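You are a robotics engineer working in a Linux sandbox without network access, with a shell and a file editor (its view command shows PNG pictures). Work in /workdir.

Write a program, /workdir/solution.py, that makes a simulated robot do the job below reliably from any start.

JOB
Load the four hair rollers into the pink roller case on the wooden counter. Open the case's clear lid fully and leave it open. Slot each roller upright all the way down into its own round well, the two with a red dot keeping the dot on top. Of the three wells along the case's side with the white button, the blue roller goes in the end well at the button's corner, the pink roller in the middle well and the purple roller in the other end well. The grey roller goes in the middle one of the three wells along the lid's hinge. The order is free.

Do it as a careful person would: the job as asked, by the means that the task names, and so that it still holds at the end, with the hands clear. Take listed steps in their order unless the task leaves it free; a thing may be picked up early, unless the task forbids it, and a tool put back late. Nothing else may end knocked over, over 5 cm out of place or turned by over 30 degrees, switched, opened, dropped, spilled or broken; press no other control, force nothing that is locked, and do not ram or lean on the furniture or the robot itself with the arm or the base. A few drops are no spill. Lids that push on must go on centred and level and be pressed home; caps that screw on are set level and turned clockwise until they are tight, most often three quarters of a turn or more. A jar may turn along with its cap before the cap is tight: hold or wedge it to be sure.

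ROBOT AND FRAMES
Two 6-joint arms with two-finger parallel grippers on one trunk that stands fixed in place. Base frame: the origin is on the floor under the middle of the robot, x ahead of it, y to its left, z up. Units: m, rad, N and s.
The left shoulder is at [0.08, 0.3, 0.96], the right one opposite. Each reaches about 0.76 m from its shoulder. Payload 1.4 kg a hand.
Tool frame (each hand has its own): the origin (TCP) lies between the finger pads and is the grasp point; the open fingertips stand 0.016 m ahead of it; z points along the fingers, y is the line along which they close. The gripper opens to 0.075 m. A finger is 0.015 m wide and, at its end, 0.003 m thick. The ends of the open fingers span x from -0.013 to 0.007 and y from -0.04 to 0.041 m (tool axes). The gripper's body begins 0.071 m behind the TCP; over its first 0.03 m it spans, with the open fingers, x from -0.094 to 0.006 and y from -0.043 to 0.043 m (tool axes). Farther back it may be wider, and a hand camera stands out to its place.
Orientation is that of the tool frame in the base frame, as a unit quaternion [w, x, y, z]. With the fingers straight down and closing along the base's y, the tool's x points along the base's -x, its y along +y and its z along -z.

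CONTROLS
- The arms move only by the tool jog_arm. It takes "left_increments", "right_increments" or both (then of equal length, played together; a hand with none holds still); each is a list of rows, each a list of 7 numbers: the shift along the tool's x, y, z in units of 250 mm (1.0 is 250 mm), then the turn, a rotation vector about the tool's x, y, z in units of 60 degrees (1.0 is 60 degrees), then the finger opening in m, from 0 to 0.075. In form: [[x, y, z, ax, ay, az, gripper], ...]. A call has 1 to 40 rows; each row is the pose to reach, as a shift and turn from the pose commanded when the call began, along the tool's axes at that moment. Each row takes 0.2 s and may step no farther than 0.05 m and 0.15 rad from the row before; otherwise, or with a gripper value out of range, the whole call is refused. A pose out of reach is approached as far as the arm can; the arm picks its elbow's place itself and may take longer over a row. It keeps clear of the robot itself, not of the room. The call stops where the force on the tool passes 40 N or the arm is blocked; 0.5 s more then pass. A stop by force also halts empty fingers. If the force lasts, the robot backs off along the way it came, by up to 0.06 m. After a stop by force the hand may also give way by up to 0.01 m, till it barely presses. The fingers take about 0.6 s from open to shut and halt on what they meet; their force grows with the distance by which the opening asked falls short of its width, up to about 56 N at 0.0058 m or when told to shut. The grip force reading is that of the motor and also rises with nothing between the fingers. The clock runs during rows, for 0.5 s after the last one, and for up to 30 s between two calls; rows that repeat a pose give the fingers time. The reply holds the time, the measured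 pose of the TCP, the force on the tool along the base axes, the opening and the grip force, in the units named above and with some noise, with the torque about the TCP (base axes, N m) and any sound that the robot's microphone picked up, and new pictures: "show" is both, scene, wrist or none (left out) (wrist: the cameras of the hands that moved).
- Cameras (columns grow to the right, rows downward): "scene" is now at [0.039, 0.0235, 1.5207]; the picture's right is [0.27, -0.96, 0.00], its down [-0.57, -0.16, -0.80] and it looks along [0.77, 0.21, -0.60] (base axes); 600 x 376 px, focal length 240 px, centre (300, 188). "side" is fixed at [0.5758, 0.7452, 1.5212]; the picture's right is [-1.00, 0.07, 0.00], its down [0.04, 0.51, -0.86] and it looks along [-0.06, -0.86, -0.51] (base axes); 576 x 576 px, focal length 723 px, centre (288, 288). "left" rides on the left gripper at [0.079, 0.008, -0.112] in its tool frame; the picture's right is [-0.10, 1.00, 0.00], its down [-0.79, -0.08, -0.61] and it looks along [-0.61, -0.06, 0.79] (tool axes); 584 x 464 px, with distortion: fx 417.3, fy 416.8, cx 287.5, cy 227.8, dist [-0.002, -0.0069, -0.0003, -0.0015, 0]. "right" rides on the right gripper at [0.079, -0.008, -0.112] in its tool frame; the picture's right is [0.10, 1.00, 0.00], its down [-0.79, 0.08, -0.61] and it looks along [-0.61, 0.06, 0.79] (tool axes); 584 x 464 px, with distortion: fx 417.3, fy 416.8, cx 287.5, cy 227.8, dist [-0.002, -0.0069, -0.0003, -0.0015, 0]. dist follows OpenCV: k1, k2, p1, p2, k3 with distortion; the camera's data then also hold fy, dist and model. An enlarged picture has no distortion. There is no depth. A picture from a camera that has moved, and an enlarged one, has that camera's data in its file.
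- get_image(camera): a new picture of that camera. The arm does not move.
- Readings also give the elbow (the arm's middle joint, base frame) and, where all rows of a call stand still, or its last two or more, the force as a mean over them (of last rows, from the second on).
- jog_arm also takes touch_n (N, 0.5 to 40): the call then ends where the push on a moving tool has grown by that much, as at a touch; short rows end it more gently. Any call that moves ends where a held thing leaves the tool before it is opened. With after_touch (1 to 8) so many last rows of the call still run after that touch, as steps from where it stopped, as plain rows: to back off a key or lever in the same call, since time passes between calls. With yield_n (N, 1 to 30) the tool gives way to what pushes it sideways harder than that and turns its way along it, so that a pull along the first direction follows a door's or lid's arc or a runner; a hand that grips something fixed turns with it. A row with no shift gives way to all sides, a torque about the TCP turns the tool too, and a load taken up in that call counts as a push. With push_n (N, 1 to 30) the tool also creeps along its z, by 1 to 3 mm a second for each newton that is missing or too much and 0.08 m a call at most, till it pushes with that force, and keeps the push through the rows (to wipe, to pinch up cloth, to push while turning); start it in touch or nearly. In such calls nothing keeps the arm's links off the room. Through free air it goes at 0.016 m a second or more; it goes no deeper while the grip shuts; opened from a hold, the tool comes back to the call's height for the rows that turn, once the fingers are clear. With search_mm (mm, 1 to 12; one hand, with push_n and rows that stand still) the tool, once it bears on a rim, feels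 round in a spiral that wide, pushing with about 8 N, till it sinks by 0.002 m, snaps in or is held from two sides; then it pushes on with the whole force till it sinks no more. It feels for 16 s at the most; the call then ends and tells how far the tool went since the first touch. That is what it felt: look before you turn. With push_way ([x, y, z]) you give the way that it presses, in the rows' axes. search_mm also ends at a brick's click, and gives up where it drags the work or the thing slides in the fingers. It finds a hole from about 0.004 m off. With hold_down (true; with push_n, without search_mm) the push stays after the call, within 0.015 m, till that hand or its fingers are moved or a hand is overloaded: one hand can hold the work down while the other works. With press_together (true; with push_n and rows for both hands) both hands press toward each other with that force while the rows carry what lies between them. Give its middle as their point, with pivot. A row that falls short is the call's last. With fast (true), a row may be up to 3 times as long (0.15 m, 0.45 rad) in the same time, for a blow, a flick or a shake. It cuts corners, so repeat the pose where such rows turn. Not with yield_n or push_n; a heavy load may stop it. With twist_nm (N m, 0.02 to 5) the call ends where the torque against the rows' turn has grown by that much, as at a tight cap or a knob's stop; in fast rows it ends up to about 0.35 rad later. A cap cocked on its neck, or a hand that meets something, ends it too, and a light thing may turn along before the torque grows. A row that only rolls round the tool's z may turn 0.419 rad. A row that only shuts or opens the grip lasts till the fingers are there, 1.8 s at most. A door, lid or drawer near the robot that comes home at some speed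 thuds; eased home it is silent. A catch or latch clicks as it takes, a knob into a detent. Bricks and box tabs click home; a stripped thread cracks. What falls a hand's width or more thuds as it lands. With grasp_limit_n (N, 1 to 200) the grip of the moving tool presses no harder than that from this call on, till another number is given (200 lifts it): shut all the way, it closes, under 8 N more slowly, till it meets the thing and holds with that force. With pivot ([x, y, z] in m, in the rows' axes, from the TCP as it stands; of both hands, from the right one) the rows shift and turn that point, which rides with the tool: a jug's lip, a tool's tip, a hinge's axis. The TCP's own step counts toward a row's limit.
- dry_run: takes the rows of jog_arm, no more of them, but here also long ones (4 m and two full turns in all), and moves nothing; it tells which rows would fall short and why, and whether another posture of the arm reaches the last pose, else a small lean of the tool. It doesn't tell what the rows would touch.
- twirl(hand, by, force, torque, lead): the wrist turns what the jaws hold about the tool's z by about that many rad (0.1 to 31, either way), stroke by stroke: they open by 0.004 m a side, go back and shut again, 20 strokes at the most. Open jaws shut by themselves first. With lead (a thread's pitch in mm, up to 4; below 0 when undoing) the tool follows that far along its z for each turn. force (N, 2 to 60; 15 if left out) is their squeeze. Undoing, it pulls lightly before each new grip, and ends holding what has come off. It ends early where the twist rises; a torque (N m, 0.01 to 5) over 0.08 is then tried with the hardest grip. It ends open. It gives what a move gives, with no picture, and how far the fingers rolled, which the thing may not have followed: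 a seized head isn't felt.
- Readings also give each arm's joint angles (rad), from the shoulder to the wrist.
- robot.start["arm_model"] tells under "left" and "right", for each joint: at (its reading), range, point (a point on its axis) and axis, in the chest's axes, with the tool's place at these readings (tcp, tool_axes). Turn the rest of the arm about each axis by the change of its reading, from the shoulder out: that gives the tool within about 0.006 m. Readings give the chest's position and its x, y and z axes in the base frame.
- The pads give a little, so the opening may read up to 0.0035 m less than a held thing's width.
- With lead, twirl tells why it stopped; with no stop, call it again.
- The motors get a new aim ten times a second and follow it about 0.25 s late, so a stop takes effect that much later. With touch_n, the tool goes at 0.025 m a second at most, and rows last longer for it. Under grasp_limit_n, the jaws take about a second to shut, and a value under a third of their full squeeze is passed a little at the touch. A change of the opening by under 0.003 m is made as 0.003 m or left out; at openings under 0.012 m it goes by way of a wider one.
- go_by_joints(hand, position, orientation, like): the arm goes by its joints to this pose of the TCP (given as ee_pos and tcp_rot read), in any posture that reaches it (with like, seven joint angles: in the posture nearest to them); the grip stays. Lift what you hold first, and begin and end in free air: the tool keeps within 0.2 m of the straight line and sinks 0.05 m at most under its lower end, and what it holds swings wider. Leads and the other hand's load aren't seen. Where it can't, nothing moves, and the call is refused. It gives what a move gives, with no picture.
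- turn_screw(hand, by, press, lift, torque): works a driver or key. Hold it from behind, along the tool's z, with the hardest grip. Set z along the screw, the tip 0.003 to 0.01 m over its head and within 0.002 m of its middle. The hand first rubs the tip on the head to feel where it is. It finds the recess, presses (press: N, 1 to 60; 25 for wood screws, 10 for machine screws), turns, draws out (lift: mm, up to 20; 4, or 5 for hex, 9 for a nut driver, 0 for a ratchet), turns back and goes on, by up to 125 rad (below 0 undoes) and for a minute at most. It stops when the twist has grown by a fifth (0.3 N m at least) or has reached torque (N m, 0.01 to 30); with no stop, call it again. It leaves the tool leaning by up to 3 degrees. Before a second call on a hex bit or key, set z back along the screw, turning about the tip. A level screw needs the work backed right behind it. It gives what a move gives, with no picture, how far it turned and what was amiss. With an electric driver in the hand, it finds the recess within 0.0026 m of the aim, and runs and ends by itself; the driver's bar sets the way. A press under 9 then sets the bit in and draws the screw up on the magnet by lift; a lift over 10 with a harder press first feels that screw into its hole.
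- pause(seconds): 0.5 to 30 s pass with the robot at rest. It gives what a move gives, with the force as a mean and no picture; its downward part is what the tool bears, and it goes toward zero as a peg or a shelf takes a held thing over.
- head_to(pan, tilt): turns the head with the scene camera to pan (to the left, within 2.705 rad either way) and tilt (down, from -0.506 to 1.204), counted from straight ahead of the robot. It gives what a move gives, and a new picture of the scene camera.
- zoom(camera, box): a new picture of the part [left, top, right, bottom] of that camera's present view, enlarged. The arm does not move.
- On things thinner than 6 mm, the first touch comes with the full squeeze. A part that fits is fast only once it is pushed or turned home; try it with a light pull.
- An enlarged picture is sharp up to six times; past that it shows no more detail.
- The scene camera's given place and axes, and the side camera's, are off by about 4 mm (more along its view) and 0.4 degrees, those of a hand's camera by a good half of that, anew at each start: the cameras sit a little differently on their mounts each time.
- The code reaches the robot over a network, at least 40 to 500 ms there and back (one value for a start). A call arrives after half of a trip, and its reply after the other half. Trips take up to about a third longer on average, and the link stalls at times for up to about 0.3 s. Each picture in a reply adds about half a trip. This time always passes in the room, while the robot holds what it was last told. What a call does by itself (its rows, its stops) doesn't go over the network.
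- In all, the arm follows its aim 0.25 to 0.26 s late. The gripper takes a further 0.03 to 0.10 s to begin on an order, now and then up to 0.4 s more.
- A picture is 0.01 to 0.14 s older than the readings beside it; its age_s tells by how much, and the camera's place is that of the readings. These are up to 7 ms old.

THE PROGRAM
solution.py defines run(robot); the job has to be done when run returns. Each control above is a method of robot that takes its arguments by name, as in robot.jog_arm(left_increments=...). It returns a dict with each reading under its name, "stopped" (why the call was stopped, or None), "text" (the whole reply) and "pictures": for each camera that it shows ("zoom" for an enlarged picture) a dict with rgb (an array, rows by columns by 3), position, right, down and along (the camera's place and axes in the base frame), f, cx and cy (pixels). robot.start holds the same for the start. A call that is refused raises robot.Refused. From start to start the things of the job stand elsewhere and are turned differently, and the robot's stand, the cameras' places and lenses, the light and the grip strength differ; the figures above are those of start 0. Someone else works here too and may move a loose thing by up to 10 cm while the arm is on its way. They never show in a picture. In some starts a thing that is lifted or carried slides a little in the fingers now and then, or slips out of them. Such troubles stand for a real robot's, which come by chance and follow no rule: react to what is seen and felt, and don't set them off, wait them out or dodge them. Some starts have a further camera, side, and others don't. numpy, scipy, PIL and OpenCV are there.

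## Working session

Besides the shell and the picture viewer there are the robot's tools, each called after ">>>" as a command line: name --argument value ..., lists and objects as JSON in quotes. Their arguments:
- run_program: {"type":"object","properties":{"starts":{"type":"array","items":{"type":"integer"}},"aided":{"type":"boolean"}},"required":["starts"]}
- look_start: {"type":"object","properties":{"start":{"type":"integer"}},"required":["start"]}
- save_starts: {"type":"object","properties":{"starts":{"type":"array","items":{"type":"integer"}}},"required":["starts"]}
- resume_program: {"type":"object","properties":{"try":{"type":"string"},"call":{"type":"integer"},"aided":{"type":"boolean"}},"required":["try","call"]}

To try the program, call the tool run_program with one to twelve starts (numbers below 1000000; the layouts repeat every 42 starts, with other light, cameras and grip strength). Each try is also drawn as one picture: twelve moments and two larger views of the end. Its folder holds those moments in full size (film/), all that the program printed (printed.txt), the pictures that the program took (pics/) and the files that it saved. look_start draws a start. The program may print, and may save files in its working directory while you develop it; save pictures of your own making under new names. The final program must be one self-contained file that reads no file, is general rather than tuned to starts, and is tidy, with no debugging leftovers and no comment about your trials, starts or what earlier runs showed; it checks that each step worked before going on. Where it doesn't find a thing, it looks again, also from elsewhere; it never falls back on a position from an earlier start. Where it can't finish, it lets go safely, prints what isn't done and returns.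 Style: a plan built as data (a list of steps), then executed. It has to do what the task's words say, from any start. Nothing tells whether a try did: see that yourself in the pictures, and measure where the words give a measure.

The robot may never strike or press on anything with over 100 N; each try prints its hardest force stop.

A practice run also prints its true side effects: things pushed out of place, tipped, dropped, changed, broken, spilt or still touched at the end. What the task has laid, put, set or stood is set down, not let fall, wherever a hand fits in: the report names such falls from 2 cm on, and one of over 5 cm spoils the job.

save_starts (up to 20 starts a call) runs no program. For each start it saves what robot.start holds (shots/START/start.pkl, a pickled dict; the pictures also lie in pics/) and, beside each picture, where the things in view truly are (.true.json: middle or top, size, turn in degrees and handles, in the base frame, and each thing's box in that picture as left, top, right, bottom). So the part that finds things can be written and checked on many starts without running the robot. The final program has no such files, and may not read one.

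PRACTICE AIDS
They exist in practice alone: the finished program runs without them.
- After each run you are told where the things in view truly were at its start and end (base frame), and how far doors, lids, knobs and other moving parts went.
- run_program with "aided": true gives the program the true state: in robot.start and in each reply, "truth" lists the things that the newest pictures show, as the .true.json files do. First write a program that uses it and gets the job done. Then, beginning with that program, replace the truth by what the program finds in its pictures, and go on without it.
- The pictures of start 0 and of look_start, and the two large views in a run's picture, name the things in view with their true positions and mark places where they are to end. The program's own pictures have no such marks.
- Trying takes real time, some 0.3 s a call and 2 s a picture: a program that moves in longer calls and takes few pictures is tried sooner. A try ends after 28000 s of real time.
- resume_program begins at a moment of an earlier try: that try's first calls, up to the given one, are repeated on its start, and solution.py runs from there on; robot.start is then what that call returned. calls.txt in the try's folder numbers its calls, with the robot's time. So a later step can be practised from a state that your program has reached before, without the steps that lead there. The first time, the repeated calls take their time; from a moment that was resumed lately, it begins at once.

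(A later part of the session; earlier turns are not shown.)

```bash
cd /workdir && cat src/e_job.py
```

```text
# ---------------------------------------------------------------- the head camera

class Head:
    """Surveys the counter with the head camera, and with the cameras of the parked hands where that isn't enough."""
    GAZES = [(0.0, 0.75), (0.45, 0.75), (-0.45, 0.75), (0.0, 0.5)]
    LIKELY, SURE = 0.55, 0.75

    def __init__(self, robot, hands):
        self.robot, self.hands, self.wide = robot, hands, None

    def close_up(self, points):
        pixels = self.wide.project(np.asarray(points))
        size = np.array([self.wide.width, self.wide.height])
        box = size * np.clip((np.ptp(pixels, axis=0) / size).max(), 1 / 6, 1)
        corner = np.clip((pixels.min(0) + pixels.max(0) - box) / 2, 0, size - box)
        reply = self.robot.zoom(camera="scene", box=[round(v) for v in (*corner, *(corner + box))])
        return Picture(reply["pictures"]["zoom"], self.wide.white)

    def view_of_case(self, case):
        return self.close_up(case.out([[-0.09, -0.12, 0], [-0.09, 0.12, 0], [0.07, 0, 0.275]]))

    def view_of_counter(self, case, aside=0.0):
        return self.close_up(case.p + grid([-0.3, 0.1], [aside - 0.36, aside + 0.33], [0, LENGTH]))

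    def find_case(self, level):
        """Try the large pink patches in one view after another; level is roughly the counter's height."""
        for pan, tilt in self.GAZES:
            self.wide = Picture(self.robot.head_to(pan=pan, tilt=tilt)["pictures"]["scene"])
            pink = cv2.morphologyEx((self.wide.likeness(PINK) > 0.5).astype(np.uint8), cv2.MORPH_CLOSE, np.ones((5, 5)))
            _, _, stats, middles = cv2.connectedComponentsWithStats(pink)
            patches = [middle for middle, area in zip(middles[1:], stats[1:, cv2.CC_STAT_AREA]) if area > 250]
            for middle in sorted(patches, key=lambda middle: abs(middle[0] - self.wide.centre[0]))[:3]:
                guess = Pose(self.wide.on_level(middle, level + RIM) - RIM * UP, np.eye(3))
                picture = self.view_of_case(guess)
                spread = np.diag([0.05, 0.05, 0.0, 0, 0, 0.1])
                spread[:3, 2] = 0.03 * unit(picture.pose.p - guess.p)
                case, rims = fit_case(picture, guess, spread, guess.p, grid([0], [0], span(3, 1), [0], [0], span(4.8, 0.8)), 90)
                if rims.mean() > 0.45:
                    return case
        raise Failed("the roller case was not found")

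    def follow_case(self, case, lift):
        """A close view of the case, its pose and the rims that show. Its height is left open by about lift."""
        for _ in range(2):
            picture = self.view_of_case(case)
            seen, rims = fit_case(picture, case, np.diag([0.01, 0.01, lift, 0, 0, 0.05]), case.p,
                                  grid([0], [0], [0], [0], [0], span(6, 1)), 150)
            if rims.mean() > 0.3 and np.linalg.norm(seen.p - case.p) < 0.03:
                return picture, seen, rims
            case = seen if rims.mean() > 0.3 else self.find_case(case.p[2])
        raise Failed("the wells of the roller case were not seen")

    @staticmethod
    def find_edge(picture, case):
        """How far ahead the counter's front edge lies: where the bright top takes over from the darker front."""
        ahead = np.arange(0.25, case.p[0] - 0.07, 0.001)
        pixels = picture.project(grid(ahead, case.p[1] + span(0.15, 0.01), [case.p[2]])).reshape(len(ahead), -1, 2)
        wood = np.median(sample(picture.likeness(WOOD), pixels), 1) > 0.5
        first = len(wood) - 1 - np.argmin(wood[::-1] | (np.arange(len(wood)) < 60))
        light = np.median(sample(picture.log[..., 0], pixels), 1)[first + 5:first + 40]
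        return ahead[first + 7 + (light[4:] - light[:-4]).argmax()]

    @staticmethod
    def hides_rims(picture, case, rims, roller, pose):
        """Whether the rims are missing from the picture where this roller would hide them."""
        points = case.out(rim_curves()[0])[:, None]
        sights = points + unit(picture.pose.p - points) * np.arange(0.002, 0.09, 0.002)[:, None]
        hidden = Solid(pose, np.array([roller.radius, LENGTH / 2])).distance(sights).min(1) < -0.003
        return hidden.sum() > 4 and rims[hidden].mean() < 0.6

    @staticmethod
    def seated_pose(picture, world, roller):
        """The roller's pose if it stands on the floor of its well, the right way up."""
        well = standing(world.well(roller))
        above = world.hidden_below(well) + 0.003
        pose, share = fit_roller(picture, roller, well, np.diag([0.004, 0.004, 0.0005, 0.01, 0.01, 0]),
                                 grid(span(2, 0.4), span(2, 0.4), [0], [0], [0], [0]), above)
        marks, red = end_marks(picture, roller, pose)
        score = outline_scores(picture, roller, [pose.p], [UP], above)[0]
        inside = np.linalg.norm(pose.p - well.p) < WELL_RADIUS - roller.radius + 0.003
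        NOTE("seated?", roller.name, share, score, marks, red, (pose.p - well.p) * 1000)
        return pose if inside and share > 0.45 and score > 0.3 and marks > 0.3 and (red > 0.45 or not roller.dotted) else None

    def on_counter(self, picture, world, roller):
        """Places on the counter where the roller may be, with their scores after a closer look."""
        spots = world.bare_spots(roller)
        finds = sorted((find(picture, roller, spots) for find in (find_standing, find_lying)), key=itemgetter(0), reverse=True)
        for score, pose in finds:
            if score > 0.4:
                close = picture if "dist" in picture.data else self.close_up([pose.p])
                near = spots[np.linalg.norm((spots - pose.p)[:, :2], axis=1) < 0.03]
                (upright, first), (fallen, second) = find_standing(close, roller, near), find_lying(close, roller, near)
                NOTE("close", roller.name, score, pose.p, "upright", upright, "fallen", fallen)
                yield (upright, first) if upright > fallen - 0.06 else (fallen, second)

    def sightings(self, world, roller, overview, case_view, rims):
        """Scores and poses for a loose roller: in the middle of the counter, on the case, then from elsewhere."""
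        yield from self.on_counter(overview, world, roller)
        score, pose = find_askew(case_view, roller, world.case)
        NOTE("askew", roller.name, score, pose and (pose.p, pose.R[:, 2]))
        if score > self.LIKELY and self.hides_rims(case_view, world.case, rims, roller, pose):
            yield score, pose
        for hand in self.hands:
            yield from self.on_counter(self.view_of_counter(world.case, 0.35 * hand.outward), world, roller)
            yield from self.on_counter(hand.look(), world, roller)

    def loose_pose(self, world, roller, last, overview, *case_data):
        if last is not None and stands(last):
            spots = world.bare_spots(roller)
            score, pose = find_standing(overview, roller, spots[np.linalg.norm((spots - last.p)[:, :2], axis=1) < 0.008])
            if score > self.LIKELY and stands(pose) and np.linalg.norm(pose.p - last.p) < 0.004:
                return pose
        best = (self.LIKELY, None)
        for sighting in self.sightings(world, roller, overview, *case_data):
            best = max(best, sighting, key=itemgetter(0))
            if best[0] > self.SURE:
                break
        NOTE("found", roller.name, best[0], best[1] and (best[1].p, best[1].R[:, 2]))
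        return best[1]

    def survey(self, before=None):
        if before:
            picture, case, rims = self.follow_case(before.case, 0.0002)
        else:
            picture, case, rims = self.follow_case(self.find_case(COUNTER_HEIGHT), 0.01)
        overview = self.view_of_counter(case)
        world = World(case, before.edge if before else self.find_edge(overview, case), lid_angle(picture, case), {}, frozenset())
        NOTE("survey", case.p, turn_vector(case.R)[2], rims.mean(), "lid", world.lid, "edge", world.edge)
        for roller in ROLLERS:
            filled = self.hides_rims(picture, case, rims, roller, standing(world.well(roller)))
            pose = self.seated_pose(picture, world, roller) if filled else None
            if pose:
                world.seated |= {roller}
            pose = pose or self.loose_pose(world, roller, before and before.rollers.get(roller), overview, picture, rims)
            if pose:
                world.rollers[roller] = pose
        return world

    def check_unmoved(self, world):
        """Before a hand goes down: whatever the head camera can still see has to be where it was."""
        picture = self.view_of_counter(world.case)
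        self.check_case(picture, world)
        for roller in world.loose():
            self.check_stays(picture, world, roller, 0.72)

    @staticmethod
    def check_case(picture, world):
        near, far = (fit_case(picture, world.case, np.diag([0.03, 0.03, 0.0002, 0, 0, 0.05]), world.case.p, [np.zeros(6)], shift)
                     for shift in (4, 100))
        NOTE("unmoved", near[1].mean(), far[1].mean(), (far[0].p - world.case.p) * 1000)
        if far[1].mean() > near[1].mean() + 0.2:
            raise Failed("the case was moved")

    @staticmethod
    def check_stays(picture, world, roller, least):
        known = world.rollers[roller]
        score, pose = (find_standing if stands(known) else find_lying)(picture, roller, world.bare_spots(roller))
        NOTE("stays", roller.name, score, pose and (pose.p - known.p) * 1000)
        if score > least and np.linalg.norm(pose.p - known.p) > 0.015:
            raise Failed(f"the {roller.name} roller was moved")


# ---------------------------------------------------------------- doing the steps

class Worker:
    """Carries out one step of a plan."""
    GRIP_FORCE = 40

    def __init__(self, hand, head, world):
        self.hand, self.head, self.world = hand, head, world
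        self.case, self.load = world.case, None

    def travel(self, pose, opening=None):
        """Through the free space to a pose in it."""
        start, end = self.hand.joints, self.hand.joints_for(pose)[0]
        stops = np.linspace(start, end, 2 + int(np.abs(end - start).max() / 0.5))[1:-1]
        self.hand.move(*[self.world.aloft(self.hand.true_pose(joints), self.load) for joints in stops], pose, opening=opening)

    def approach(self, pose, opening):
        first, *rest = way_in(self.world, pose)
        self.travel(first, opening)
        self.head.check_unmoved(self.world)
        self.hand.move(*rest, step=0.015)

    def see_case(self, picture, shift, turn_size, least):
        """Bring the case's pose into line with this hand's picture of it; tells whether enough of its rims showed."""
        reach = round(3 * shift * picture.pixels_per_metre(self.case.p))
        case, rims = fit_case(picture, self.case, np.diag([shift] * 3 + [turn_size] * 3), self.hand.pose.p, [np.zeros(6)], reach)
        NOTE("see_case", rims.mean(), (case.p - self.world.case.p) * 1000, np.degrees(turn_vector(case.R @ self.world.case.R.T)))
        if rims.mean() > least:
            self.case = case
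        return rims.mean() > least

    def calibrate(self):
        hand, case, side = self.hand, self.world.case, self.hand.outward
        for offset, azimuth, pitch, roll in [((-0.19, 0.12, 0.18), -22, 38, 0), ((-0.21, -0.02, 0.15), 5, 45, 0),
                                             ((-0.13, 0.03, 0.15), -25, 50, 25), ((-0.11, 0.04, 0.135), -23, 58, 0)]:
            hand.move(Pose(case.p + np.multiply(offset, [1, side, 1]), tool_axes(side * azimuth, pitch, side * roll)))
            picture = hand.look()
            spread = np.diag([0.01] * 3 + [0.05] * 3) * (0.5 if hand.fixes else 1)
            spread[:3, :3], spread[3:, 3:] = spread[0, 0] * picture.pose.R, spread[3, 3] * picture.pose.R
            trials = grid([0], [0], span(1.2, 0.6), [0], [0], span(2, 0.5))
            seen, rims = fit_case(picture, case, spread, picture.pose.p, trials, 25 if hand.fixes else 80)
            NOTE("fix", rims.mean(), (seen.p - case.p) * 1000)
            if rims.mean() > 0.4:
                hand.learn(case @ seen.inverse() @ picture.pose)
        NOTE("errors", hand.errors * 1000)
        if len(hand.fixes) < 3:
            raise Failed(f"the {hand.side} hand camera did not see the wells")

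    # -- the lid

    def swing(self, pose_at, angle, end):
        """Lead the lid along its arc, leaning into it by as much as the soft arm falls behind."""
        lead = np.zeros(6)
        for _ in range(25):
            goal = min(angle + (6 if angle < 15 else 12), end)
            self.hand.move(*[pose_at(a).nudged(lead) for a in np.linspace(angle, goal, 4)[1:]], step=0.006, touching=True)
            lead += 0.7 * pose_at(goal).minus(self.hand.pose)
            angle = min(np.arange(-15, end + 10, 0.5), key=lambda a: np.linalg.norm(pose_at(a).p - self.hand.pose.p))
            NOTE("swing", goal, angle, lead * 1000)
            if angle > end - 1.2:
                return
            if np.linalg.norm(lead[:3]) > 0.09:
                break
        raise Failed("the lid did not follow")

    def hook_lid(self, style):
        self.approach(hook_pose(self.case, self.world.lid, style, 0.028), OPEN)
        if not self.see_case(self.hand.look(), 0.004, 0.012, 0.25):
            raise Failed("the case was not where it had been")
        self.hand.settle(hook_pose(self.case, self.world.lid, style, 0.018))
        self.hand.move(hook_pose(self.case, self.world.lid, style), step=0.005)
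        self.swing(lambda angle: hook_pose(self.case, angle, style), self.world.lid, 76)

    def push_lid(self, style):
        first = push_pose(self.case, self.world.lid - 10, style)
        self.hand.move(first.shifted(-0.09 * self.case.R[:, 0]), opening=0.0)
        self.head.check_unmoved(self.world)
        self.hand.move(first, step=0.015)
        self.swing(lambda angle: push_pose(self.case, angle, style), self.world.lid - 10, LID_STOP + 1.5)

    # -- taking a roller and putting it down

    def see_loose(self, roller, expected, limit):
        picture = self.hand.look()
        spread = np.diag([0.005] * 3 + [0.02 if stands(expected) else 0.08] * 3)
        spread[:3, :3] = 0.005 * picture.pose.R
        steps = span(limit / 0.005, 0.4)
        pose, share = fit_roller(picture, roller, expected, spread, grid(steps, steps, steps[::2], [0], [0], [0]),
                                 self.world.hidden_below(expected))
        NOTE("see_loose", roller.name, share, (pose.p - expected.p) * 1000, np.degrees(turn_vector(pose.R @ expected.R.T)))
        if share > 0.45:
            return Pose(pose.p, expected.R) if stands(expected) else pose
        self.head.check_stays(picture, self.world, roller, 0.55)
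        return expected

    def see_load(self, picture):
        """Follow how the roller lies in the fingers."""
        roller, tool = self.load.roller, self.hand.pose
        if not self.load.fills(self.hand.gap):
            raise Failed(f"the {roller.name} roller slipped")
        expected = tool @ self.load.pose
        above = self.world.hidden_below(expected)
        spread = np.zeros((6, 6))
        spread[:3, :3], spread[3:, 3:] = tool.R * [0.004, 0.002, 0.004], tool.R * [0.015, 0.1, 0.015]
        pose, share = fit_roller(picture, roller, expected, spread, (), above)
        if share < 0.7:
            trials = grid(span(5, 0.5), [0], span(4, 0.5), [0], span(3.6, 0.6), [0])
            pose, share = fit_roller(picture, roller, expected, spread, trials, above)
        NOTE("see_held", share, tool.into(pose.p) * 1000, np.degrees(np.arctan2(*-(tool.R.T @ pose.R)[::2, 2])))
        if share > 0.4:
            self.load = replace(self.load, pose=tool.inverse() @ pose)

    def pick(self, pose, load):
        hand, roller, tool = self.hand, load.roller, load.pose.inverse()
        self.approach(standing_off(pose @ tool), load.opening(finger_room(pose)))
        pose = self.see_loose(roller, pose, 0.016)
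        hand.settle(standing_off(pose @ tool, 0.035), 0.005 if stands(pose) else 0.003)
        for _ in range(3):
            hand.move(pose @ tool, step=0.008)
            hand.settle(pose @ tool)
            pose = self.see_loose(roller, pose, 0.008)
            if np.linalg.norm(hand.pose.into(pose.p) - load.pose.p) < 0.0035:
                break
        load = replace(load, pose=Pose(hand.pose.into(pose.p) * [1, 0, 1], load.pose.R))
        hand.grip(0.0, grasp_limit_n=self.GRIP_FORCE)
        NOTE("gap", hand.gap * 1000)
        self.load = load
        if not load.fills(hand.gap):
            self.release()
            raise Failed(f"the {roller.name} roller was missed")
        hand.move(*way_up(self.world, hand.pose, load), step=0.015)
        self.see_load(hand.look())

    def best_azimuth(self, spot):
        return Planner([self.hand]).place(self.world, self.hand, self.load, spot)

    def release(self):
        self.hand.grip(self.load.opening(RELEASE))
        self.load = None
        self.hand.move(standing_off(self.hand.pose, 0.035), step=0.008)

    def set_down(self, spots):
        """Put the roller on the first spot that can be reached: as planned, or else the way it hangs in the fingers."""
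        hand = self.hand
        for up, spot in itertools.product([self.load.up, hand.pose.R[2]], spots):
            self.load = replace(self.load, up=up)
            cost, azimuth = self.best_azimuth(spot)
            if np.isfinite(cost):
                first, *rest = way_in(self.world, self.load.put(spot + HOVER * UP, azimuth), self.load, 0.03)
                self.travel(first)
                hand.move(*rest, step=0.015)
                self.see_load(hand.look())
                hand.move(self.load.put(spot + 0.006 * UP, azimuth), self.load.put(spot - 0.006 * UP, azimuth), step=0.004, touching=True)
                return self.release()
        raise Failed(f"there is no place to set the {self.load.roller.name} roller down")

    def set_aside(self, pose, load, spot):
        self.pick(pose, load)
        self.set_down([spot] + self.world.free_spots(load.roller, spot))

    # -- seating a roller

    def well(self):
        return self.case.out([*self.load.roller.well, FLOOR])

    def offset(self, turns=0.0):
        """How far the held roller's lower end lies beyond the middle of its well, beside it, and above its floor."""
        outward = heading(self.hand.azimuth_to(self.well()))
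        foot = (self.hand.true_pose(self.hand.joints + turns, self.hand.slack) @ self.load.pose).out(-LENGTH / 2 * UP)
        return np.array([outward, np.cross(UP, outward), UP]) @ (foot - self.well())

    def tip(self):
        """How far the held roller leans towards the arm."""
        return -np.arcsin((self.hand.pose @ self.load.pose).R[:, 2] @ heading(self.hand.azimuth_to(self.well())))

    def turns_to(self, joint, axis, value):
        """The turn of one joint that brings one of the three offsets to a value."""
        return 0.01 * joint * (value - self.offset()[axis]) / (self.offset(0.01 * joint) - self.offset())[axis]

    def line_up(self):
        """Get to a place from which a nod of the wrist alone brings the roller on to the well's mouth.

        The shoulder's last move has to be downward: its friction then keeps the roller from riding up on the rim.
        """
        hand, joints = self.hand, [BASE, SHOULDER, WRIST]
        for _ in range(8):
            picture = hand.look()
            if np.arccos(-hand.pose.R[2, 2]) < VIEW_PITCH + 0.14:
                self.see_case(picture, 0.003, 0.008, 0.15)
            self.see_load(picture)
            base, shoulder, wrist = least_squares(lambda x: 1000 * (self.offset(x @ joints) - [BEYOND, 0, DEPTH]), np.zeros(3)).x
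            NOTE("foot", "base", base * 700, "shoulder", shoulder * 700, "wrist", wrist * 1000)
            turns = base * BASE * (abs(base) > 0.0017) + (wrist - NOD) * WRIST * (abs(wrist - NOD) > NOD / 2)
            if shoulder > 0.003 and abs(wrist - NOD) > 2 * NOD:
                turns += (shoulder - 0.006) * SHOULDER
            elif shoulder > 0.003:
                turns += shoulder * SHOULDER
            elif shoulder < -0.004 or hand.lead @ SHOULDER < 0:
                turns += (shoulder - 0.008) * SHOULDER
            if not turns.any():
                return abs(self.tip() - NOD - TIP) < 0.7 * TIP
            hand.nudge(turns)
        return False

    def sink(self, height, push):
        """Bear down by steps, wiggling sideways, till the roller's lower end is at this height."""
        for wiggle in (0.0, 0.012, 0.018):
            if self.offset()[2] > height:
                self.hand.press(push + wiggle * BASE, -2 * wiggle * BASE, wiggle * BASE)
                NOTE("foot", "sink")

    def enter(self, floor):
        """Nod the roller's low edge into the well until the rim has guided the rest in, then lower it to the floor."""
        hand, inside = self.hand, DEPTH - 0.008
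        free = hand.trailing - hand.joints
        for _ in range(12):
            beyond, _, height = self.offset()
            held_back = (hand.trailing - hand.joints - free) @ WRIST
            if height > inside and held_back < (0.085 if beyond > 0 else 0.055):
                hand.press((0.025 if held_back < 0.04 else 0.018) * WRIST)
                NOTE("foot", "draw", (hand.trailing - hand.joints - free) * 1000)
        self.sink(inside, 0.013 * SHOULDER)
        if self.offset()[2] < DEPTH - 0.003:
            hand.move(floor, step=0.004, touching=True)
            NOTE("foot", "floor")
        if self.offset()[2] < inside + 0.002:
            self.sink(0.005, 0.008 * SHOULDER + 0.02 * WRIST)
        hand.press(hand.joints + free - hand.trailing)
        self.see_load(hand.look())
        NOTE("foot", "entered", np.degrees(self.tip()))
        return self.offset()[2] < inside and abs(self.tip()) < 1.7 * TIP

    def seat(self, pose, load, well):
        hand = self.hand
        self.pick(pose, load)
        for attempt in range(5):
            cost, azimuth = self.best_azimuth(well)
            NOTE("azimuth", cost, azimuth)
            if not np.isfinite(cost):
                raise Failed(f"the {load.roller.name} roller can't reach its well as it lies in the fingers")

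            def poses():
                return seating(hand, self.load, self.well(), azimuth)

            if attempt == 0:
                self.travel(way_in(self.world, poses()[0], self.load)[0])
                picture = hand.look()
                if not self.see_case(picture, 0.004, 0.012, 0.25):
                    self.head.check_case(self.head.view_of_counter(self.case), self.world)
                self.see_load(picture)
                NOTE("foot")
                hand.move(*way_in(self.world, poses()[0], self.load)[1:], step=0.012)
                NOTE("TRIALS", self, poses)
            else:
                hand.move(poses()[0], step=0.006)
            if self.line_up():
                if self.enter(poses()[2]):
                    return self.release()
                hand.nudge(self.turns_to(SHOULDER, 2, DEPTH + HOVER + 0.004), touching=True)
        raise Failed(f"the {load.roller.name} roller did not go into its well")

    def withdraw(self):
        """Put down what the hand still holds, and take the hand out of the way."""
        hand = self.hand
        if self.load and hand.gap > self.load.roller.radius:
            hand.move(*way_up(self.world, hand.pose, self.load), step=0.01)
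            self.set_down(self.world.free_spots(self.load.roller, hand.pose.p))
        self.load = None
        hand.move(*way_in(self.world, standing_off(hand.pose, 0.01))[::-1], step=0.015)
        self.travel(hand.parking, OPEN)


# ---------------------------------------------------------------- the job

def attempt(robot, action, *details):
    """Run one action; tells whether it went well, and prints why not."""
    try:
        action(*details)
        return True
    except (Failed, robot.Refused) as trouble:
        print(trouble)
        NOTE("FAILED", trouble)
        return False


def work(robot, hands, head, worlds):
    """Plan and carry out steps until none is left. Each survey is added to worlds."""
    for _ in range(16):
        world = worlds[-1]
        plan = [Step("calibrate", hand, (), world) for hand in hands if len(hand.fixes) < 3] or Planner(hands).plan(world)
        NOTE("PLAN", plan)
        if not plan:
            return
        for step in plan:
            worker = Worker(step.hand, head, worlds[-1])
            NOTE("STEP", [step])
            attempt(robot, getattr(worker, step.action), *step.details)
            if not any(attempt(robot, worker.withdraw) for _ in range(3)):
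                raise Failed(f"the {step.hand.side} hand could not get clear")
            worlds.append(head.survey(worlds[-1]))
            if not worlds[-1].like(step.outcome):
                break


def run(robot):
    hands = [Hand(robot, side) for side in ("left", "right")]
    head, worlds = Head(robot, hands), []
    for hand in hands:
        attempt(robot, hand.move, hand.parking)
    if attempt(robot, lambda: worlds.append(head.survey())):
        attempt(robot, work, robot, hands, head, worlds)
    undone = [f"the {roller.name} roller is not in its well" for roller in ROLLERS if not worlds or roller not in worlds[-1].seated]
    if not worlds or worlds[-1].lid < LID_OPEN:
        undone.append("the lid is not fully open")
    print("Not done: " + "; ".join(undone) if undone else "Done: the lid is open and all four rollers are in their wells")
```

>>> run_program --starts '[6,9,20]' --aided true

```text
start 6: the program ran to its end; ended at 404 s after 231 calls; force stops 0; side effects: none; picture: runs/022_start6/film.png
truly, at the start (base frame, m): heated roller set lid middle [0.689, -0.01, 0.938], turned to -0.0 degrees (shut 0.0, open 105.0); heated roller middle [0.562, 0.068, 0.88], turned 59.0 degrees; back middle roller well top [0.736, -0.01, 0.885], turned -90.0 degrees; heated roller middle [0.601, 0.161, 0.88], turned 4.0 degrees; front left roller well top [0.684, 0.05, 0.885], turned -90.0 degrees; hair curler middle [0.516, -0.058, 0.88], turned -70.0 degrees; front middle roller well top [0.684, -0.01, 0.885], turned -90.0 degrees; hair curler middle [0.534, -0.245, 0.88], turned -16.0 degrees; front right roller well top [0.684, -0.07, 0.885], turned -90.0 degrees; morning pill organiser Sunday lid middle [0.525, 0.347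, 0.872], turned to -0.0 degrees (shut 0.0, open 115.0); morning pill organiser Saturday lid middle [0.524, 0.378, 0.872], turned to -0.0 degrees (shut 0.0, open 115.0); morning pill organiser Friday lid middle [0.523, 0.409, 0.872], turned to -0.0 degrees (shut 0.0, open 115.0); morning pill organiser Thursday lid middle [0.522, 0.44, 0.872], turned to -0.0 degrees (shut 0.0, open 115.0); morning pill organiser middle [0.525, 0.44, 0.86], turned -88.0 degrees; morning pill organiser Wednesday lid middle [0.521, 0.471, 0.872], turned to -0.0 degrees (shut 0.0, open 115.0); morning pill organiser Tuesday lid middle [0.52, 0.502, 0.872], turned to -0.0 degrees (shut 0.0, open 115.0)
truly, at the end (base frame, m): heated roller set lid middle [0.772, -0.01, 1.046], turned to 105.0 degrees (shut 0.0, open 105.0); heated roller middle [0.736, -0.009, 0.915], turned 61.0 degrees; heated roller middle [0.683, 0.05, 0.915], turned 12.0 degrees; front left roller well top [0.684, 0.05, 0.885], turned -90.0 degrees; hair curler middle [0.685, -0.014, 0.915], turned -51.0 degrees; front middle roller well top [0.684, -0.01, 0.885], turned -90.0 degrees; hair curler middle [0.684, -0.069, 0.915], turned -7.0 degrees; front right roller well top [0.684, -0.07, 0.885], turned -90.0 degrees; morning pill organiser Saturday lid middle [0.524, 0.378, 0.872], turned to -0.0 degrees (shut 0.0, open 115.0); morning pill organiser Friday lid middle [0.523, 0.409, 0.872], turned to -0.0 degrees (shut 0.0, open 115.0); morning pill organiser Sunday lid middle [0.525, 0.347, 0.872], turned to -0.0 degrees (shut 0.0, open 115.0); morning pill organiser Thursday lid middle [0.522, 0.44, 0.872], turned to -0.0 degrees (shut 0.0, open 115.0); morning pill organiser middle [0.525, 0.44, 0.86], turned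 -88.0 degrees; morning pill organiser Tuesday lid middle [0.52, 0.502, 0.872], turned to -0.0 degrees (shut 0.0, open 115.0); saline cap middle [0.61, 0.44, 0.972], turned -90.0 degrees; saline bottle middle [0.61, 0.44, 0.909], turned -90.0 degrees
truly, parts that move: heated roller set lid turns from 0 (shut) to 105 (open) degrees: -0 at the start, -0 to 105 on the way, 105 at the end; morning pill organiser Sunday lid turns from 0 (shut) to 115 (open) degrees: -0 at the start, -0 to -0 on the way, -0 at the end; morning pill organiser Saturday lid turns from 0 (shut) to 115 (open) degrees: -0 at the start, -0 to -0 on the way, -0 at the end; morning pill organiser Friday lid turns from 0 (shut) to 115 (open) degrees: -0 at the start, -0 to -0 on the way, -0 at the end; morning pill organiser Thursday lid turns from 0 (shut) to 115 (open) degrees: -0 at the start, -0 to -0 on the way, -0 at the end; morning pill organiser Wednesday lid turns from 0 (shut) to 115 (open) degrees: -0 at the start, -0 to -0 on the way, -0 at the end; morning pill organiser Tuesday lid turns from 0 (shut) to 115 (open) degrees: -0 at the start, -0 to -0 on the way, -0 at the end; heated roller set power button slides from 0 (shut) to 3 (open) mm: -0 at the start, -0 to -0 on the way, -0 at the end
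Done: the lid is open and all four rollers are in their wells

start 9: the program ran to its end; ended at 453 s after 210 calls; force stops 0; side effects: none; picture: runs/022_start9/film.png
truly, at the start (base frame, m): heated roller set lid middle [0.689, -0.06, 0.938], turned to -0.0 degrees (shut 0.0, open 105.0); heated roller middle [0.511, 0.025, 0.88], turned -90.0 degrees; back middle roller well top [0.736, -0.06, 0.885], turned -90.0 degrees; heated roller middle [0.549, 0.105, 0.88], turned 154.0 degrees; front left roller well top [0.684, 0.0, 0.885], turned -90.0 degrees; hair curler middle [0.515, -0.03, 0.88], turned -27.0 degrees; hair curler middle [0.667, -0.219, 0.88], turned -71.0 degrees; front right roller well top [0.684, -0.12, 0.885], turned -90.0 degrees; morning pill organiser Sunday lid middle [0.525, 0.297, 0.872], turned to -0.0 degrees (shut 0.0, open 115.0); morning pill organiser Saturday lid middle [0.524, 0.328, 0.872], turned to -0.0 degrees (shut 0.0, open 115.0); morning pill organiser Friday lid middle [0.523, 0.359, 0.872], turned to -0.0 degrees (shut 0.0, open 115.0); morning pill organiser middle [0.525, 0.39, 0.86], turned -88.0 degrees; morning pill organiser Wednesday lid middle [0.521, 0.421, 0.872], turned to -0.0 degrees (shut 0.0, open 115.0); morning pill organiser Tuesday lid middle [0.52, 0.452, 0.872], turned to -0.0 degrees (shut 0.0, open 115.0); morning pill organiser Monday lid middle [0.519, 0.483, 0.872], turned to -0.0 degrees (shut 0.0, open 115.0); saline bottle middle [0.61, 0.39, 0.909], turned -90.0 degrees
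truly, at the end (base frame, m): heated roller set lid middle [0.772, -0.06, 1.046], turned to 104.9 degrees (shut 0.0, open 105.0); heated roller middle [0.735, -0.06, 0.915], turned -101.0 degrees; back middle roller well top [0.736, -0.06, 0.885], turned -90.0 degrees; heated roller middle [0.684, 0.0, 0.915], turned 141.0 degrees; front left roller well top [0.684, 0.0, 0.885], turned -90.0 degrees; hair curler middle [0.686, -0.058, 0.915], turned -38.0 degrees; front middle roller well top [0.684, -0.06, 0.885], turned -90.0 degrees; hair curler middle [0.684, -0.121, 0.915], turned -74.0 degrees; front right roller well top [0.684, -0.12, 0.885], turned -90.0 degrees; morning pill organiser Thursday lid middle [0.522, 0.39, 0.872], turned to -0.0 degrees (shut 0.0, open 115.0); morning pill organiser Friday lid middle [0.523, 0.359, 0.872], turned to -0.0 degrees (shut 0.0, open 115.0); morning pill organiser Wednesday lid middle [0.521, 0.421, 0.872], turned to -0.0 degrees (shut 0.0, open 115.0); morning pill organiser Saturday lid middle [0.524, 0.328, 0.872], turned to -0.0 degrees (shut 0.0, open 115.0); morning pill organiser middle [0.525, 0.39, 0.86], turned -88.0 degrees; morning pill organiser Tuesday lid middle [0.52, 0.452, 0.872], turned to -0.0 degrees (shut 0.0, open 115.0); morning pill organiser Sunday lid middle [0.525, 0.297, 0.872], turned to -0.0 degrees (shut 0.0, open 115.0)
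truly, parts that move: heated roller set lid turns from 0 (shut) to 105 (open) degrees: -0 at the start, -0 to 105 on the way, 104.9 at the end; morning pill organiser Sunday lid turns from 0 (shut) to 115 (open) degrees: -0 at the start, -0 to -0 on the way, -0 at the end; morning pill organiser Saturday lid turns from 0 (shut) to 115 (open) degrees: -0 at the start, -0 to -0 on the way, -0 at the end; morning pill organiser Friday lid turns from 0 (shut) to 115 (open) degrees: -0 at the start, -0 to -0 on the way, -0 at the end; morning pill organiser Wednesday lid turns from 0 (shut) to 115 (open) degrees: -0 at the start, -0 to -0 on the way, -0 at the end; morning pill organiser Tuesday lid turns from 0 (shut) to 115 (open) degrees: -0 at the start, -0 to -0 on the way, -0 at the end; morning pill organiser Monday lid turns from 0 (shut) to 115 (open) degrees: -0 at the start, -0 to -0 on the way, -0 at the end; morning pill organiser Thursday lid turns from 0 (shut) to 115 (open) degrees: -0 at the start, -0 to -0 on the way, -0 at the end
the grey roller was moved
Done: the lid is open and all four rollers are in their wells

start 20: the program ran to its end; ended at 438 s after 230 calls; force stops 0; side effects: none; picture: runs/022_start20/film.png
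truly, at the start (base frame, m): heated roller set lid middle [0.689, 0.04, 0.938], turned to -0.0 degrees (shut 0.0, open 105.0); heated roller middle [0.506, 0.058, 0.88], turned -119.0 degrees; back middle roller well top [0.736, 0.04, 0.885], turned -90.0 degrees; heated roller middle [0.569, 0.206, 0.88], turned 0.0 degrees; front left roller well top [0.684, 0.1, 0.885], turned -90.0 degrees; hair curler middle [0.6, 0.078, 0.88], turned 158.0 degrees; front middle roller well top [0.684, 0.04, 0.885], turned -90.0 degrees; hair curler middle [0.556, -0.077, 0.88], turned 130.0 degrees; morning pill organiser Saturday lid middle [0.524, 0.428, 0.872], turned to -0.0 degrees (shut 0.0, open 115.0); morning pill organiser Friday lid middle [0.523, 0.459, 0.872], turned to -0.0 degrees (shut 0.0, open 115.0); morning pill organiser Thursday lid middle [0.522, 0.49, 0.872], turned to -0.0 degrees (shut 0.0, open 115.0); morning pill organiser middle [0.525, 0.49, 0.86], turned -88.0 degrees; face cloth middle [0.595, -0.43, 0.855], its own corners [[0.474, -0.374, 0.853], [0.474, -0.377, 0.859], [0.713, -0.379, 0.859], [0.714, -0.376, 0.853]], 59% lying open; morning pill organiser Wednesday lid middle [0.521, 0.521, 0.872], turned to -0.0 degrees (shut 0.0, open 115.0); saline bottle middle [0.61, 0.49, 0.909], turned -90.0 degrees; first aid unit top drawer middle [0.667, 0.34, 0.707], slid to 0.0 (shut 0.0, open 0.36)
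truly, at the end (base frame, m): heated roller set lid middle [0.772, 0.04, 1.046], turned to 105.0 degrees (shut 0.0, open 105.0); heated roller middle [0.735, 0.04, 0.915], turned -79.0 degrees; heated roller middle [0.684, 0.1, 0.915], turned 16.0 degrees; front left roller well top [0.684, 0.1, 0.885], turned -90.0 degrees; hair curler middle [0.686, 0.038, 0.915], turned 142.0 degrees; front middle roller well top [0.684, 0.04, 0.885], turned -90.0 degrees; hair curler middle [0.684, -0.02, 0.915], turned 130.0 degrees; front right roller well top [0.684, -0.02, 0.885], turned -90.0 degrees; morning pill organiser Sunday lid middle [0.525, 0.397, 0.872], turned to -0.0 degrees (shut 0.0, open 115.0); morning pill organiser Saturday lid middle [0.524, 0.428, 0.872], turned to -0.0 degrees (shut 0.0, open 115.0); morning pill organiser Friday lid middle [0.523, 0.459, 0.872], turned to -0.0 degrees (shut 0.0, open 115.0); morning pill organiser middle [0.525, 0.49, 0.86], turned -88.0 degrees; morning pill organiser Wednesday lid middle [0.521, 0.521, 0.872], turned to -0.0 degrees (shut 0.0, open 115.0); saline cap middle [0.61, 0.49, 0.972], turned -90.0 degrees; face cloth middle [0.595, -0.43, 0.855], its own corners [[0.474, -0.374, 0.853], [0.474, -0.377, 0.859], [0.713, -0.379, 0.859], [0.714, -0.376, 0.853]], 59% lying open; saline bottle middle [0.61, 0.49, 0.909], turned -90.0 degrees
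truly, parts that move: heated roller set lid turns from 0 (shut) to 105 (open) degrees: -0 at the start, -0 to 105 on the way, 105 at the end; morning pill organiser Saturday lid turns from 0 (shut) to 115 (open) degrees: -0 at the start, -0 to -0 on the way, -0 at the end; morning pill organiser Friday lid turns from 0 (shut) to 115 (open) degrees: -0 at the start, -0 to -0 on the way, -0 at the end; morning pill organiser Thursday lid turns from 0 (shut) to 115 (open) degrees: -0 at the start, -0 to -0 on the way, -0 at the end; morning pill organiser Wednesday lid turns from 0 (shut) to 115 (open) degrees: -0 at the start, -0 to -0 on the way, -0 at the end; first aid unit top drawer slides from 0 (shut) to 360 (open) mm: 0 at the start, 0 to 0 on the way, 0 at the end; kettle switch turns from 0 (shut) to 14 (open) degrees: 0 at the start, 0 to 0 on the way, 0 at the end; morning pill organiser Sunday lid turns from 0 (shut) to 115 (open) degrees: -0 at the start, -0 to -0 on the way, -0 at the end
Done: the lid is open and all four rollers are in their wells
```

```bash
cd /workdir && cat src/d_plan.py
```

```text
# ---------------------------------------------------------------- room to move

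GRIP_DEPTH, RELEASE = 0.013, 0.007
HOVER, BEYOND, NOD, TIP, VIEW_PITCH = 0.014, 0.0018, 0.045, np.radians(10.5), np.radians(60)
HOOKED, LID_OPEN = 58.0, 102.0


@dataclass
class World:
    """What is known of the counter; a roller that was not found has no pose."""
    case: Pose
    edge: float
    lid: float
    rollers: dict
    seated: frozenset

    def well(self, roller):
        return self.case.out([*roller.well, FLOOR])

    def loose(self):
        return [roller for roller in self.rollers if roller not in self.seated]

    def with_roller(self, roller, foot, seated):
        return replace(self, rollers={**self.rollers, roller: standing(foot)},
                       seated=self.seated | {roller} if seated else self.seated)

    def like(self, other):
        return (self.seated == other.seated and self.rollers.keys() == other.rollers.keys()
                and np.linalg.norm(self.case.p - other.case.p) < 0.006
                and np.digitize(self.lid, [HOOKED, LID_OPEN]) == np.digitize(other.lid, [HOOKED, LID_OPEN])
                and all(np.linalg.norm(self.rollers[roller].p - other.rollers[roller].p) < 0.01 for roller in self.loose()))

    def counter(self):
        return Solid(Pose(np.array([self.edge + 1, 0, self.case.p[2] - 1]), np.eye(3)), np.ones(3))

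    def fixtures(self):
        frames = [self.case] * len(CASE_BOXES) + [lid_frame(self.case, self.lid)] * len(LID_BOXES)
        return [self.counter()] + [Solid(Pose(frame.out(middle), frame.R), np.array(half))
                                   for frame, (middle, half) in zip(frames, CASE_BOXES + LID_BOXES)]

    def others(self, roller=None):
        return [Solid(pose, np.array([other.radius, LENGTH / 2])) for other, pose in self.rollers.items() if other != roller]

    def hidden_below(self, pose):
        """The height under which a well may hide a roller that is in or above the case."""
        return self.case.p[2] + RIM + 0.003 if pose.p[2] > self.case.p[2] + RIM - 0.005 else -np.inf

    def bare_spots(self, roller):
        spots = grid(self.edge + np.arange(0, 0.42, 0.002), self.case.p[1] + span(0.6, 0.002), [self.case.p[2]])
        return spots[Solid(self.case, np.array(CASE_BOXES[0][1])).distance(spots) > roller.radius - 0.003]

    def free_spots(self, roller, near):
        """Places along the counter's edge with room around them, the best first."""
        spots = grid([self.edge + 0.05], self.case.p[1] + span(0.24, 0.04), [self.case.p[2]])
        room = np.min([solid.distance(spots) for solid in self.others(roller)] + [np.full(len(spots), 0.1)], 0)
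        worth = room + 0.3 * np.minimum(np.abs(spots[:, 1] - self.case.p[1]), 0.16) - 0.2 * np.abs(spots[:, 1] - near[1])
        return [spots[i] for i in np.argsort(-worth) if room[i] > 0.05]

    def aloft(self, pose, load=None):
        """The nearest pose in the free space that lies above all rollers and in front of the case."""
        points, radii = hand_shape(OPEN, load)
        local = self.case.into(pose.out(points))
        way = unit(self.case.R.T @ pose.R[:, 2] * [1, 1, 0] + [0.3, 0, 0])
        back = way / max(way[0], 0.3) * max((local[:, 0] + radii).max() + 0.085, 0)
        return pose.shifted(max(0.08 - (local[:, 2] - radii).min(), 0) * UP - self.case.R @ back)


@dataclass
class Load:
    """A roller and its pose in the tool's frame. If it isn't to be stood up, up is the tool's direction that stays on top."""
    roller: Roller
    pose: Pose
    up: np.ndarray = None

    def put(self, spot, azimuth):
        """The tool's pose that rests the roller on a spot, with the fingers pointing towards an azimuth."""
        R = along_axis(spot, self.pose.R[:, 2] if self.up is None else self.up).R.T
        R = turn((np.radians(azimuth) - np.arctan2(R[1, 2], R[0, 2])) * UP) @ R
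        axis = R @ self.pose.R[:, 2]
        height = LENGTH / 2 * abs(axis[2]) + self.roller.radius * np.hypot(*axis[:2])
        return Pose(spot + height * UP - R @ self.pose.p, R)

    def opening(self, room=0.0):
        return 2 * (self.roller.radius + room)

    def fills(self, gap):
        return -0.0065 < gap - self.opening() < 0.003


@dataclass
class Solid:
    """A box with three half sizes, or a cylinder with a radius and a half length."""
    pose: Pose
    half: np.ndarray

    def distance(self, points):
        local = np.abs(self.pose.into(points))
        if len(self.half) == 2:
            local = np.stack([np.hypot(local[..., 0], local[..., 1]), local[..., 2]], -1)
        beyond = local - self.half
        return np.linalg.norm(np.maximum(beyond, 0), axis=-1) + np.minimum(beyond.max(-1), 0)


@cache
def gripper_shape(opening):
    """Balls that cover the fingers, the gripper's body, and the camera on its stalk: x, y, z, radius."""
    balls = []
    for behind, side, across, outward in itertools.product((0, 0.008, 0.018, 0.03, 0.045, 0.06, 0.075), (-1, 1), (0, 0.5, 1), (0, 1)):
        balls.append([0.005 - across * (0.0105 + 0.84 * behind), side * (opening / 2 + outward * (0.003 + 0.4 * behind)),
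                      0.016 - behind, 0])
    balls += [[x, y, z, 0.01] for x, y, z in itertools.product((-0.004, -0.044, -0.084), span(0.05, 0.025), (-0.07, -0.1))]
    balls += [[-0.04, 0, z, 0.045] for z in (-0.13, -0.18)]
    balls += [[x, 0, -0.09 - 0.3 * x, 0.009] for x in (0.02, 0.035, 0.05, 0.065)]
    return np.array(balls + [[0.086, y, -0.121, 0.015] for y in (-0.008, 0.008)])


def hand_shape(opening, load=None):
    """Points and radii in the tool's frame."""
    balls = gripper_shape(round(opening, 3))
    if load:
        skin = load.pose.out([load.roller.radius * heading(angle) + height * UP
                              for angle in range(0, 360, 45) for height in span(LENGTH / 2, LENGTH / 4)])
        balls = np.r_[balls, np.c_[skin, np.zeros(len(skin))]]
    return balls[:, :3], balls[:, 3]


def tightness(room):
    return np.inf if room < 0.003 else 4 * np.exp((0.003 - room) / 0.004)


class Route:
    """Ways of one hand, each given as (poses, opening, load), and what they cost among obstacles."""

    def __init__(self, hand, *ways):
        self.hand, self.ways, self.known = hand, ways, {}
        poses = [pose for way in ways for pose in way[0]]
        spare = min(hand.spare_reach(pose) for pose in poses)
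        self.strain = np.inf if spare < RESERVE else 4 * np.exp((RESERVE - spare) / 0.005)
        self.strain += 0.5 * (hand.joints_for(poses[-1])[0][4] - hand.model.at[4]) ** 2

    @cached_property
    def swept(self):
        parts = []
        for poses, opening, load in self.ways:
            points, radii = hand_shape(opening, load)
            steps = poses[:1] + [pose for a, b in zip(poses, poses[1:]) for pose in between(a, b, 0.012, 0.1)]
            parts += [np.c_[pose.out(points), radii] for pose in steps]
        return np.concatenate(parts)

    def cost(self, solids):
        total = self.strain
        for solid in solids:
            if np.isfinite(total):
                key = solid.pose.p.tobytes() + solid.pose.R.tobytes()
                    self.known[key] = tightness((solid.distance(self.swept[:, :3]) - self.swept[:, 3]).min())
                total += self.known[key]
        return total


# ---------------------------------------------------------------- the hand's ways

def grasp(roller, pose, pitch, azimuth=0.0):
    """A roller taken near its upper end; one that has fallen over is taken nearer to the fingertips."""
    R = tool_axes(azimuth, pitch)
    return Load(roller, Pose((LENGTH / 2 - GRIP_DEPTH) * UP - (0.005 if stands(pose) else 0.01) * R[:, 2], R).inverse())


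def finger_room(pose):
    return 0.014 if stands(pose) else 0.008


def standing_off(pose, distance=0.045):
    return pose.shifted(-distance * pose.R[:, 2])


def way_in(world, pose, load=None, back=0.0):
    """From the free space to a pose: level at first, then steeply down."""
    high = world.aloft(pose, load)
    over = pose.shifted((high.p[2] - pose.p[2]) * UP - back * unit(pose.R[:, 2] * [1, 1, 0] + 1e-9))
    return [world.aloft(over, load), over, pose]


def way_up(world, tool, load):
    """With a load from the counter or out of a well into the free space."""
    on_case = np.isfinite(world.hidden_below(tool @ load.pose))
    return way_in(world, tool.shifted((0.012 + DEPTH * on_case) * UP), load, 0.02)[::-1]


def picking(world, hand, pose, load):
    """The way to a roller, and the way up with it."""
    tool = pose @ load.pose.inverse()
    return Route(hand, (way_in(world, standing_off(tool)) + [tool], load.opening(finger_room(pose)), None),
                 (way_up(world, tool, load), load.opening(), load))


def seating(hand, load, well, azimuth):
    """Poses on the way into a well: nodding if the camera can't see it otherwise, hovering, and on its floor.

    The roller is tipped so that its edge nearest the arm is lowest, and it meets the rim a little beyond the middle.
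    """
    outward = heading(hand.azimuth_to(well))

    def tipped(foot, tip):
        return swung(load.put(foot, azimuth), np.r_[0, 0, 0, tip * np.cross(outward, UP)], foot)

    entry, floors = tipped(well + DEPTH * UP + BEYOND * outward, TIP), [tipped(well, share * TIP) for share in (0.2, 0.45, 0.7)]
    floor = next((pose for pose in floors if hand.spare_reach(pose) > 0.016), floors[-1])
    nod = 1.5 * max(np.arccos(-entry.R[2, 2]) - VIEW_PITCH, 0)
    return hand.swivelled(entry, HOVER + 0.005, nod or -NOD), hand.swivelled(entry, HOVER, -NOD), floor


def placing(world, hand, load, spot, azimuth):
    """The way to just above a spot on the counter or in a well, down on to it, and away with open fingers."""
    if spot[2] - world.case.p[2] > FLOOR / 2:
        nodding, hover, tool = seating(hand, load, spot, azimuth)
        way = way_in(world, nodding, load) + [hover]
    else:
        tool = load.put(spot, azimuth)
        way = way_in(world, tool.shifted(HOVER * UP), load, 0.03)
    return Route(hand, (way, load.opening(), load), ([way[-1], tool], load.opening(), None),
                 ([tool] + way_in(world, standing_off(tool, 0.035))[::-1], load.opening(RELEASE), None))


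def hook_pose(case, angle, style, back=0.0):
    """The open hand on its side, with the lower fingertip under the lid's tab."""
    azimuth, pitch, roll = style
    R = case.R @ tool_axes(azimuth, pitch + 0.2 * angle, roll)
    tip = lid_frame(case, angle).out([-0.13 - back, 0, -0.048])
    return Pose(tip - R @ [0, -np.sign(R[2, 1]) * OPEN / 2, 0.016], R)


def push_pose(case, angle, style):
    """The shut hand, with the fingers' sloping backs against the lid's free edge."""
    azimuth, across = style
    R = case.R @ tool_axes(azimuth, 85 + 0.25 * (angle - 65))
    return Pose(lid_frame(case, angle).out([-0.128, across, -0.072]) - R @ [-0.0223, 0, -0.004], R)


def hooking(world, hand, style):
    arc = [hook_pose(world.case, angle, style) for angle in np.linspace(world.lid, 76, 6)]
    return Route(hand, (way_in(world, hook_pose(world.case, world.lid, style, 0.028)) + arc, OPEN, None))


def pushing(world, hand, style):
    arc = [push_pose(world.case, angle, style) for angle in np.linspace(world.lid - 10, LID_STOP + 1, 4)]
    return Route(hand, ([arc[0].shifted(-0.09 * world.case.R[:, 0])] + arc, 0.0, None))


# ---------------------------------------------------------------- planning

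@dataclass
class Step:
    """One step of a plan: what a hand does, and the world as it should be afterwards."""
    action: str
    hand: Hand
    details: tuple
    outcome: World


def cheapest(options):
    return min(options, key=itemgetter(0), default=(np.inf, None))


class Planner:
    """Chooses hands, grasps and the order, and sets rollers aside that are in the way or can't be seated as they are."""
    # The angles between the fingers and a roller's axis that are tried; below zero the camera is at its upper end.
    SEATING = (42, 46, 49, 52, 55, 58, 61, 63, 65, 67, 69, 71, 73, 76)
    SHIFTING = (30, 38, 46, 54)
    RIGHTING = (30, 45, 55, 65, 75, 85, 95, 105, -35, -45, -55, -65, -75, -85)
    TURNING = (35, 45, 55, 65, 115, 125, 135, -45, -55, -65, -115, -125, -135, -145)
    SHIFT_COST, UNDONE_COST = 3.5, 100.0

    def __init__(self, hands):
        self.hands, self.routes = hands, {}

    def pick(self, world, hand, roller, pitch):
        """The cost of taking a roller, with its pose and how it then lies in the fingers."""
        found = world.rollers[roller]
        key = ("pick", hand.side, roller, pitch, found.p.tobytes())
        if key not in self.routes:
            self.routes[key] = []
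            outward = heading(hand.azimuth_to(found.p))
            for pose in [found] if roller.dotted or stands(found) else [found, flipped(found)]:
                for azimuth in np.degrees(np.arctan2(pose.R[2, 1], pose.R[2, 0])) + np.arange(0, 360, 12):
                    load = grasp(roller, pose, pitch, azimuth)
                    tool = pose @ load.pose.inverse()
                    ahead = tool.R[:, 2] @ outward > 0.6 * np.hypot(*tool.R[:2, 2])
                    if (ahead or not stands(pose)) and hand.spare_reach(tool) > 0:
                        self.routes[key].append((picking(world, hand, pose, load), (pose, load)))
        solids = world.fixtures() + world.others(roller)
        return cheapest((route.cost(solids), grip) for route, grip in self.routes[key])

    def place(self, world, hand, load, spot):
        """The cost of putting a load on a spot, with the fingers' azimuth. If it is laid down, its top should face the arm."""
        key = ("place", hand.side, load.roller, np.r_[load.pose.p, load.pose.R[:, 2]].round(3).tobytes(), str(load.up), spot.tobytes())
        if key not in self.routes:
            self.routes[key] = []
            ahead = hand.azimuth_to(spot)
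            for azimuth in ahead + (span(40, 8) if load.pose.R[0, 2] < 0 and load.up is None else span(144, 12)):
                tool = load.put(spot, azimuth)
                if hand.spare_reach(tool) > -0.03:
                    away = tool.R @ load.pose.R[:, 2] @ heading(ahead)
                    self.routes[key].append((placing(world, hand, load, spot, azimuth), 10 * away, azimuth))
        solids = world.fixtures() + world.others(load.roller)
        return cheapest((route.cost(solids) + away, azimuth) for route, away, azimuth in self.routes[key])

    def carry(self, world, roller, spot, seat=False):
        """The cheapest step that stands a roller on a spot, with its cost."""
        pose, best = world.rollers[roller], (np.inf, None)
        pitches = self.SEATING if seat else self.SHIFTING if stands(pose) else self.RIGHTING
        for hand, pitch in itertools.product(self.hands, pitches):
            there = self.place(world, hand, grasp(roller, pose, pitch), spot)[0]
            there += (abs(pitch) - 46) ** 2 / 600 + seat * max(pitch - 67, 0) ** 2 / 25
            if there < best[0]:
                here, grip = self.pick(world, hand, roller, pitch)
                if here + there < best[0]:
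                    best = (here + there, Step("seat" if seat else "set_aside", hand, (*grip, spot),
                                               world.with_roller(roller, spot, seat)))
        return best

    def turn_round(self, world, roller, spot):
        """The cheapest step that lays a fallen roller down where and how it can be stood up, with its cost."""
        options = []
        for hand, pitch in itertools.product(self.hands, self.TURNING):
            here, grip = self.pick(world, hand, roller, pitch)
            if np.isfinite(here):
                pose, load = grip
                load = replace(load, up=load.pose.R @ unit(pose.R[2] * [1, 1, 0]))
                options.append((here + self.place(world, hand, load, spot)[0], Step("set_aside", hand, (pose, load, spot), world)))
        return cheapest(options)

    def lid_step(self, world):
        if world.lid < HOOKED:
            styles = [(hand, (-12 * hand.outward, pitch, roll)) for hand in self.hands for pitch, roll in grid((58, 52), (90, -90))]
            action, way, angle = "hook_lid", hooking, 73.0
        else:
            styles = [(hand, (-12 * hand.outward, 0.05 * hand.outward)) for hand in self.hands]
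            action, way, angle = "push_lid", pushing, LID_STOP
        solids, outcome = [world.counter()] + world.others(), replace(world, lid=angle)
        return cheapest((way(world, hand, style).cost(solids), Step(action, hand, (style,), outcome)) for hand, style in styles)

    def loading(self, world, known):
        """The cheapest steps that open the lid and seat as many rollers as can be, with their cost."""
        key = (world.lid, world.seated)
        if key not in known:
            if world.lid < LID_OPEN:
                firsts = [self.lid_step(world)]
            else:
                firsts = [self.carry(world, roller, world.well(roller), True)
                          for roller in world.loose() if stands(world.rollers[roller])]
            options = [(self.UNDONE_COST * (len(world.loose()) + (world.lid < LID_OPEN)), [])]
            for cost, step in firsts:
                if np.isfinite(cost):
                    more, steps = self.loading(step.outcome, known)
                    options.append((cost + more, [step] + steps))
            known[key] = cheapest(options)
        return known[key]

    def arranging(self, world, shifts):
        """The same, with up to so many rollers set aside beforehand."""
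        best = self.loading(world, {})
        if best[0] > 3 * self.SHIFT_COST and shifts:
            firsts = [self.carry(world, roller, spot) for roller in world.loose()
                      for spot in world.free_spots(roller, world.rollers[roller].p)[:3]]
            for depth, (cost, step) in itertools.product(range(shifts), sorted(firsts, key=itemgetter(0))):
                if cost + self.SHIFT_COST < best[0] and (depth == 0 or best[0] > self.UNDONE_COST):
                    more, steps = self.arranging(step.outcome, depth)
                    best = cheapest([best, (cost + self.SHIFT_COST + more, [step] + steps)])
        return best

    def plan(self, world):
        """The list of steps that is left to do. A roller that has fallen over is seen to before anything else."""
        fallen = [roller for roller in world.loose() if not stands(world.rollers[roller])]
        for rescue in (self.carry, self.turn_round):
            cost, step = cheapest(rescue(world, roller, spot) for roller in fallen
                                  for spot in world.free_spots(roller, world.case.p)[:4])
            if np.isfinite(cost):
                return [step]
        return self.arranging(world, 2)[1]
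```

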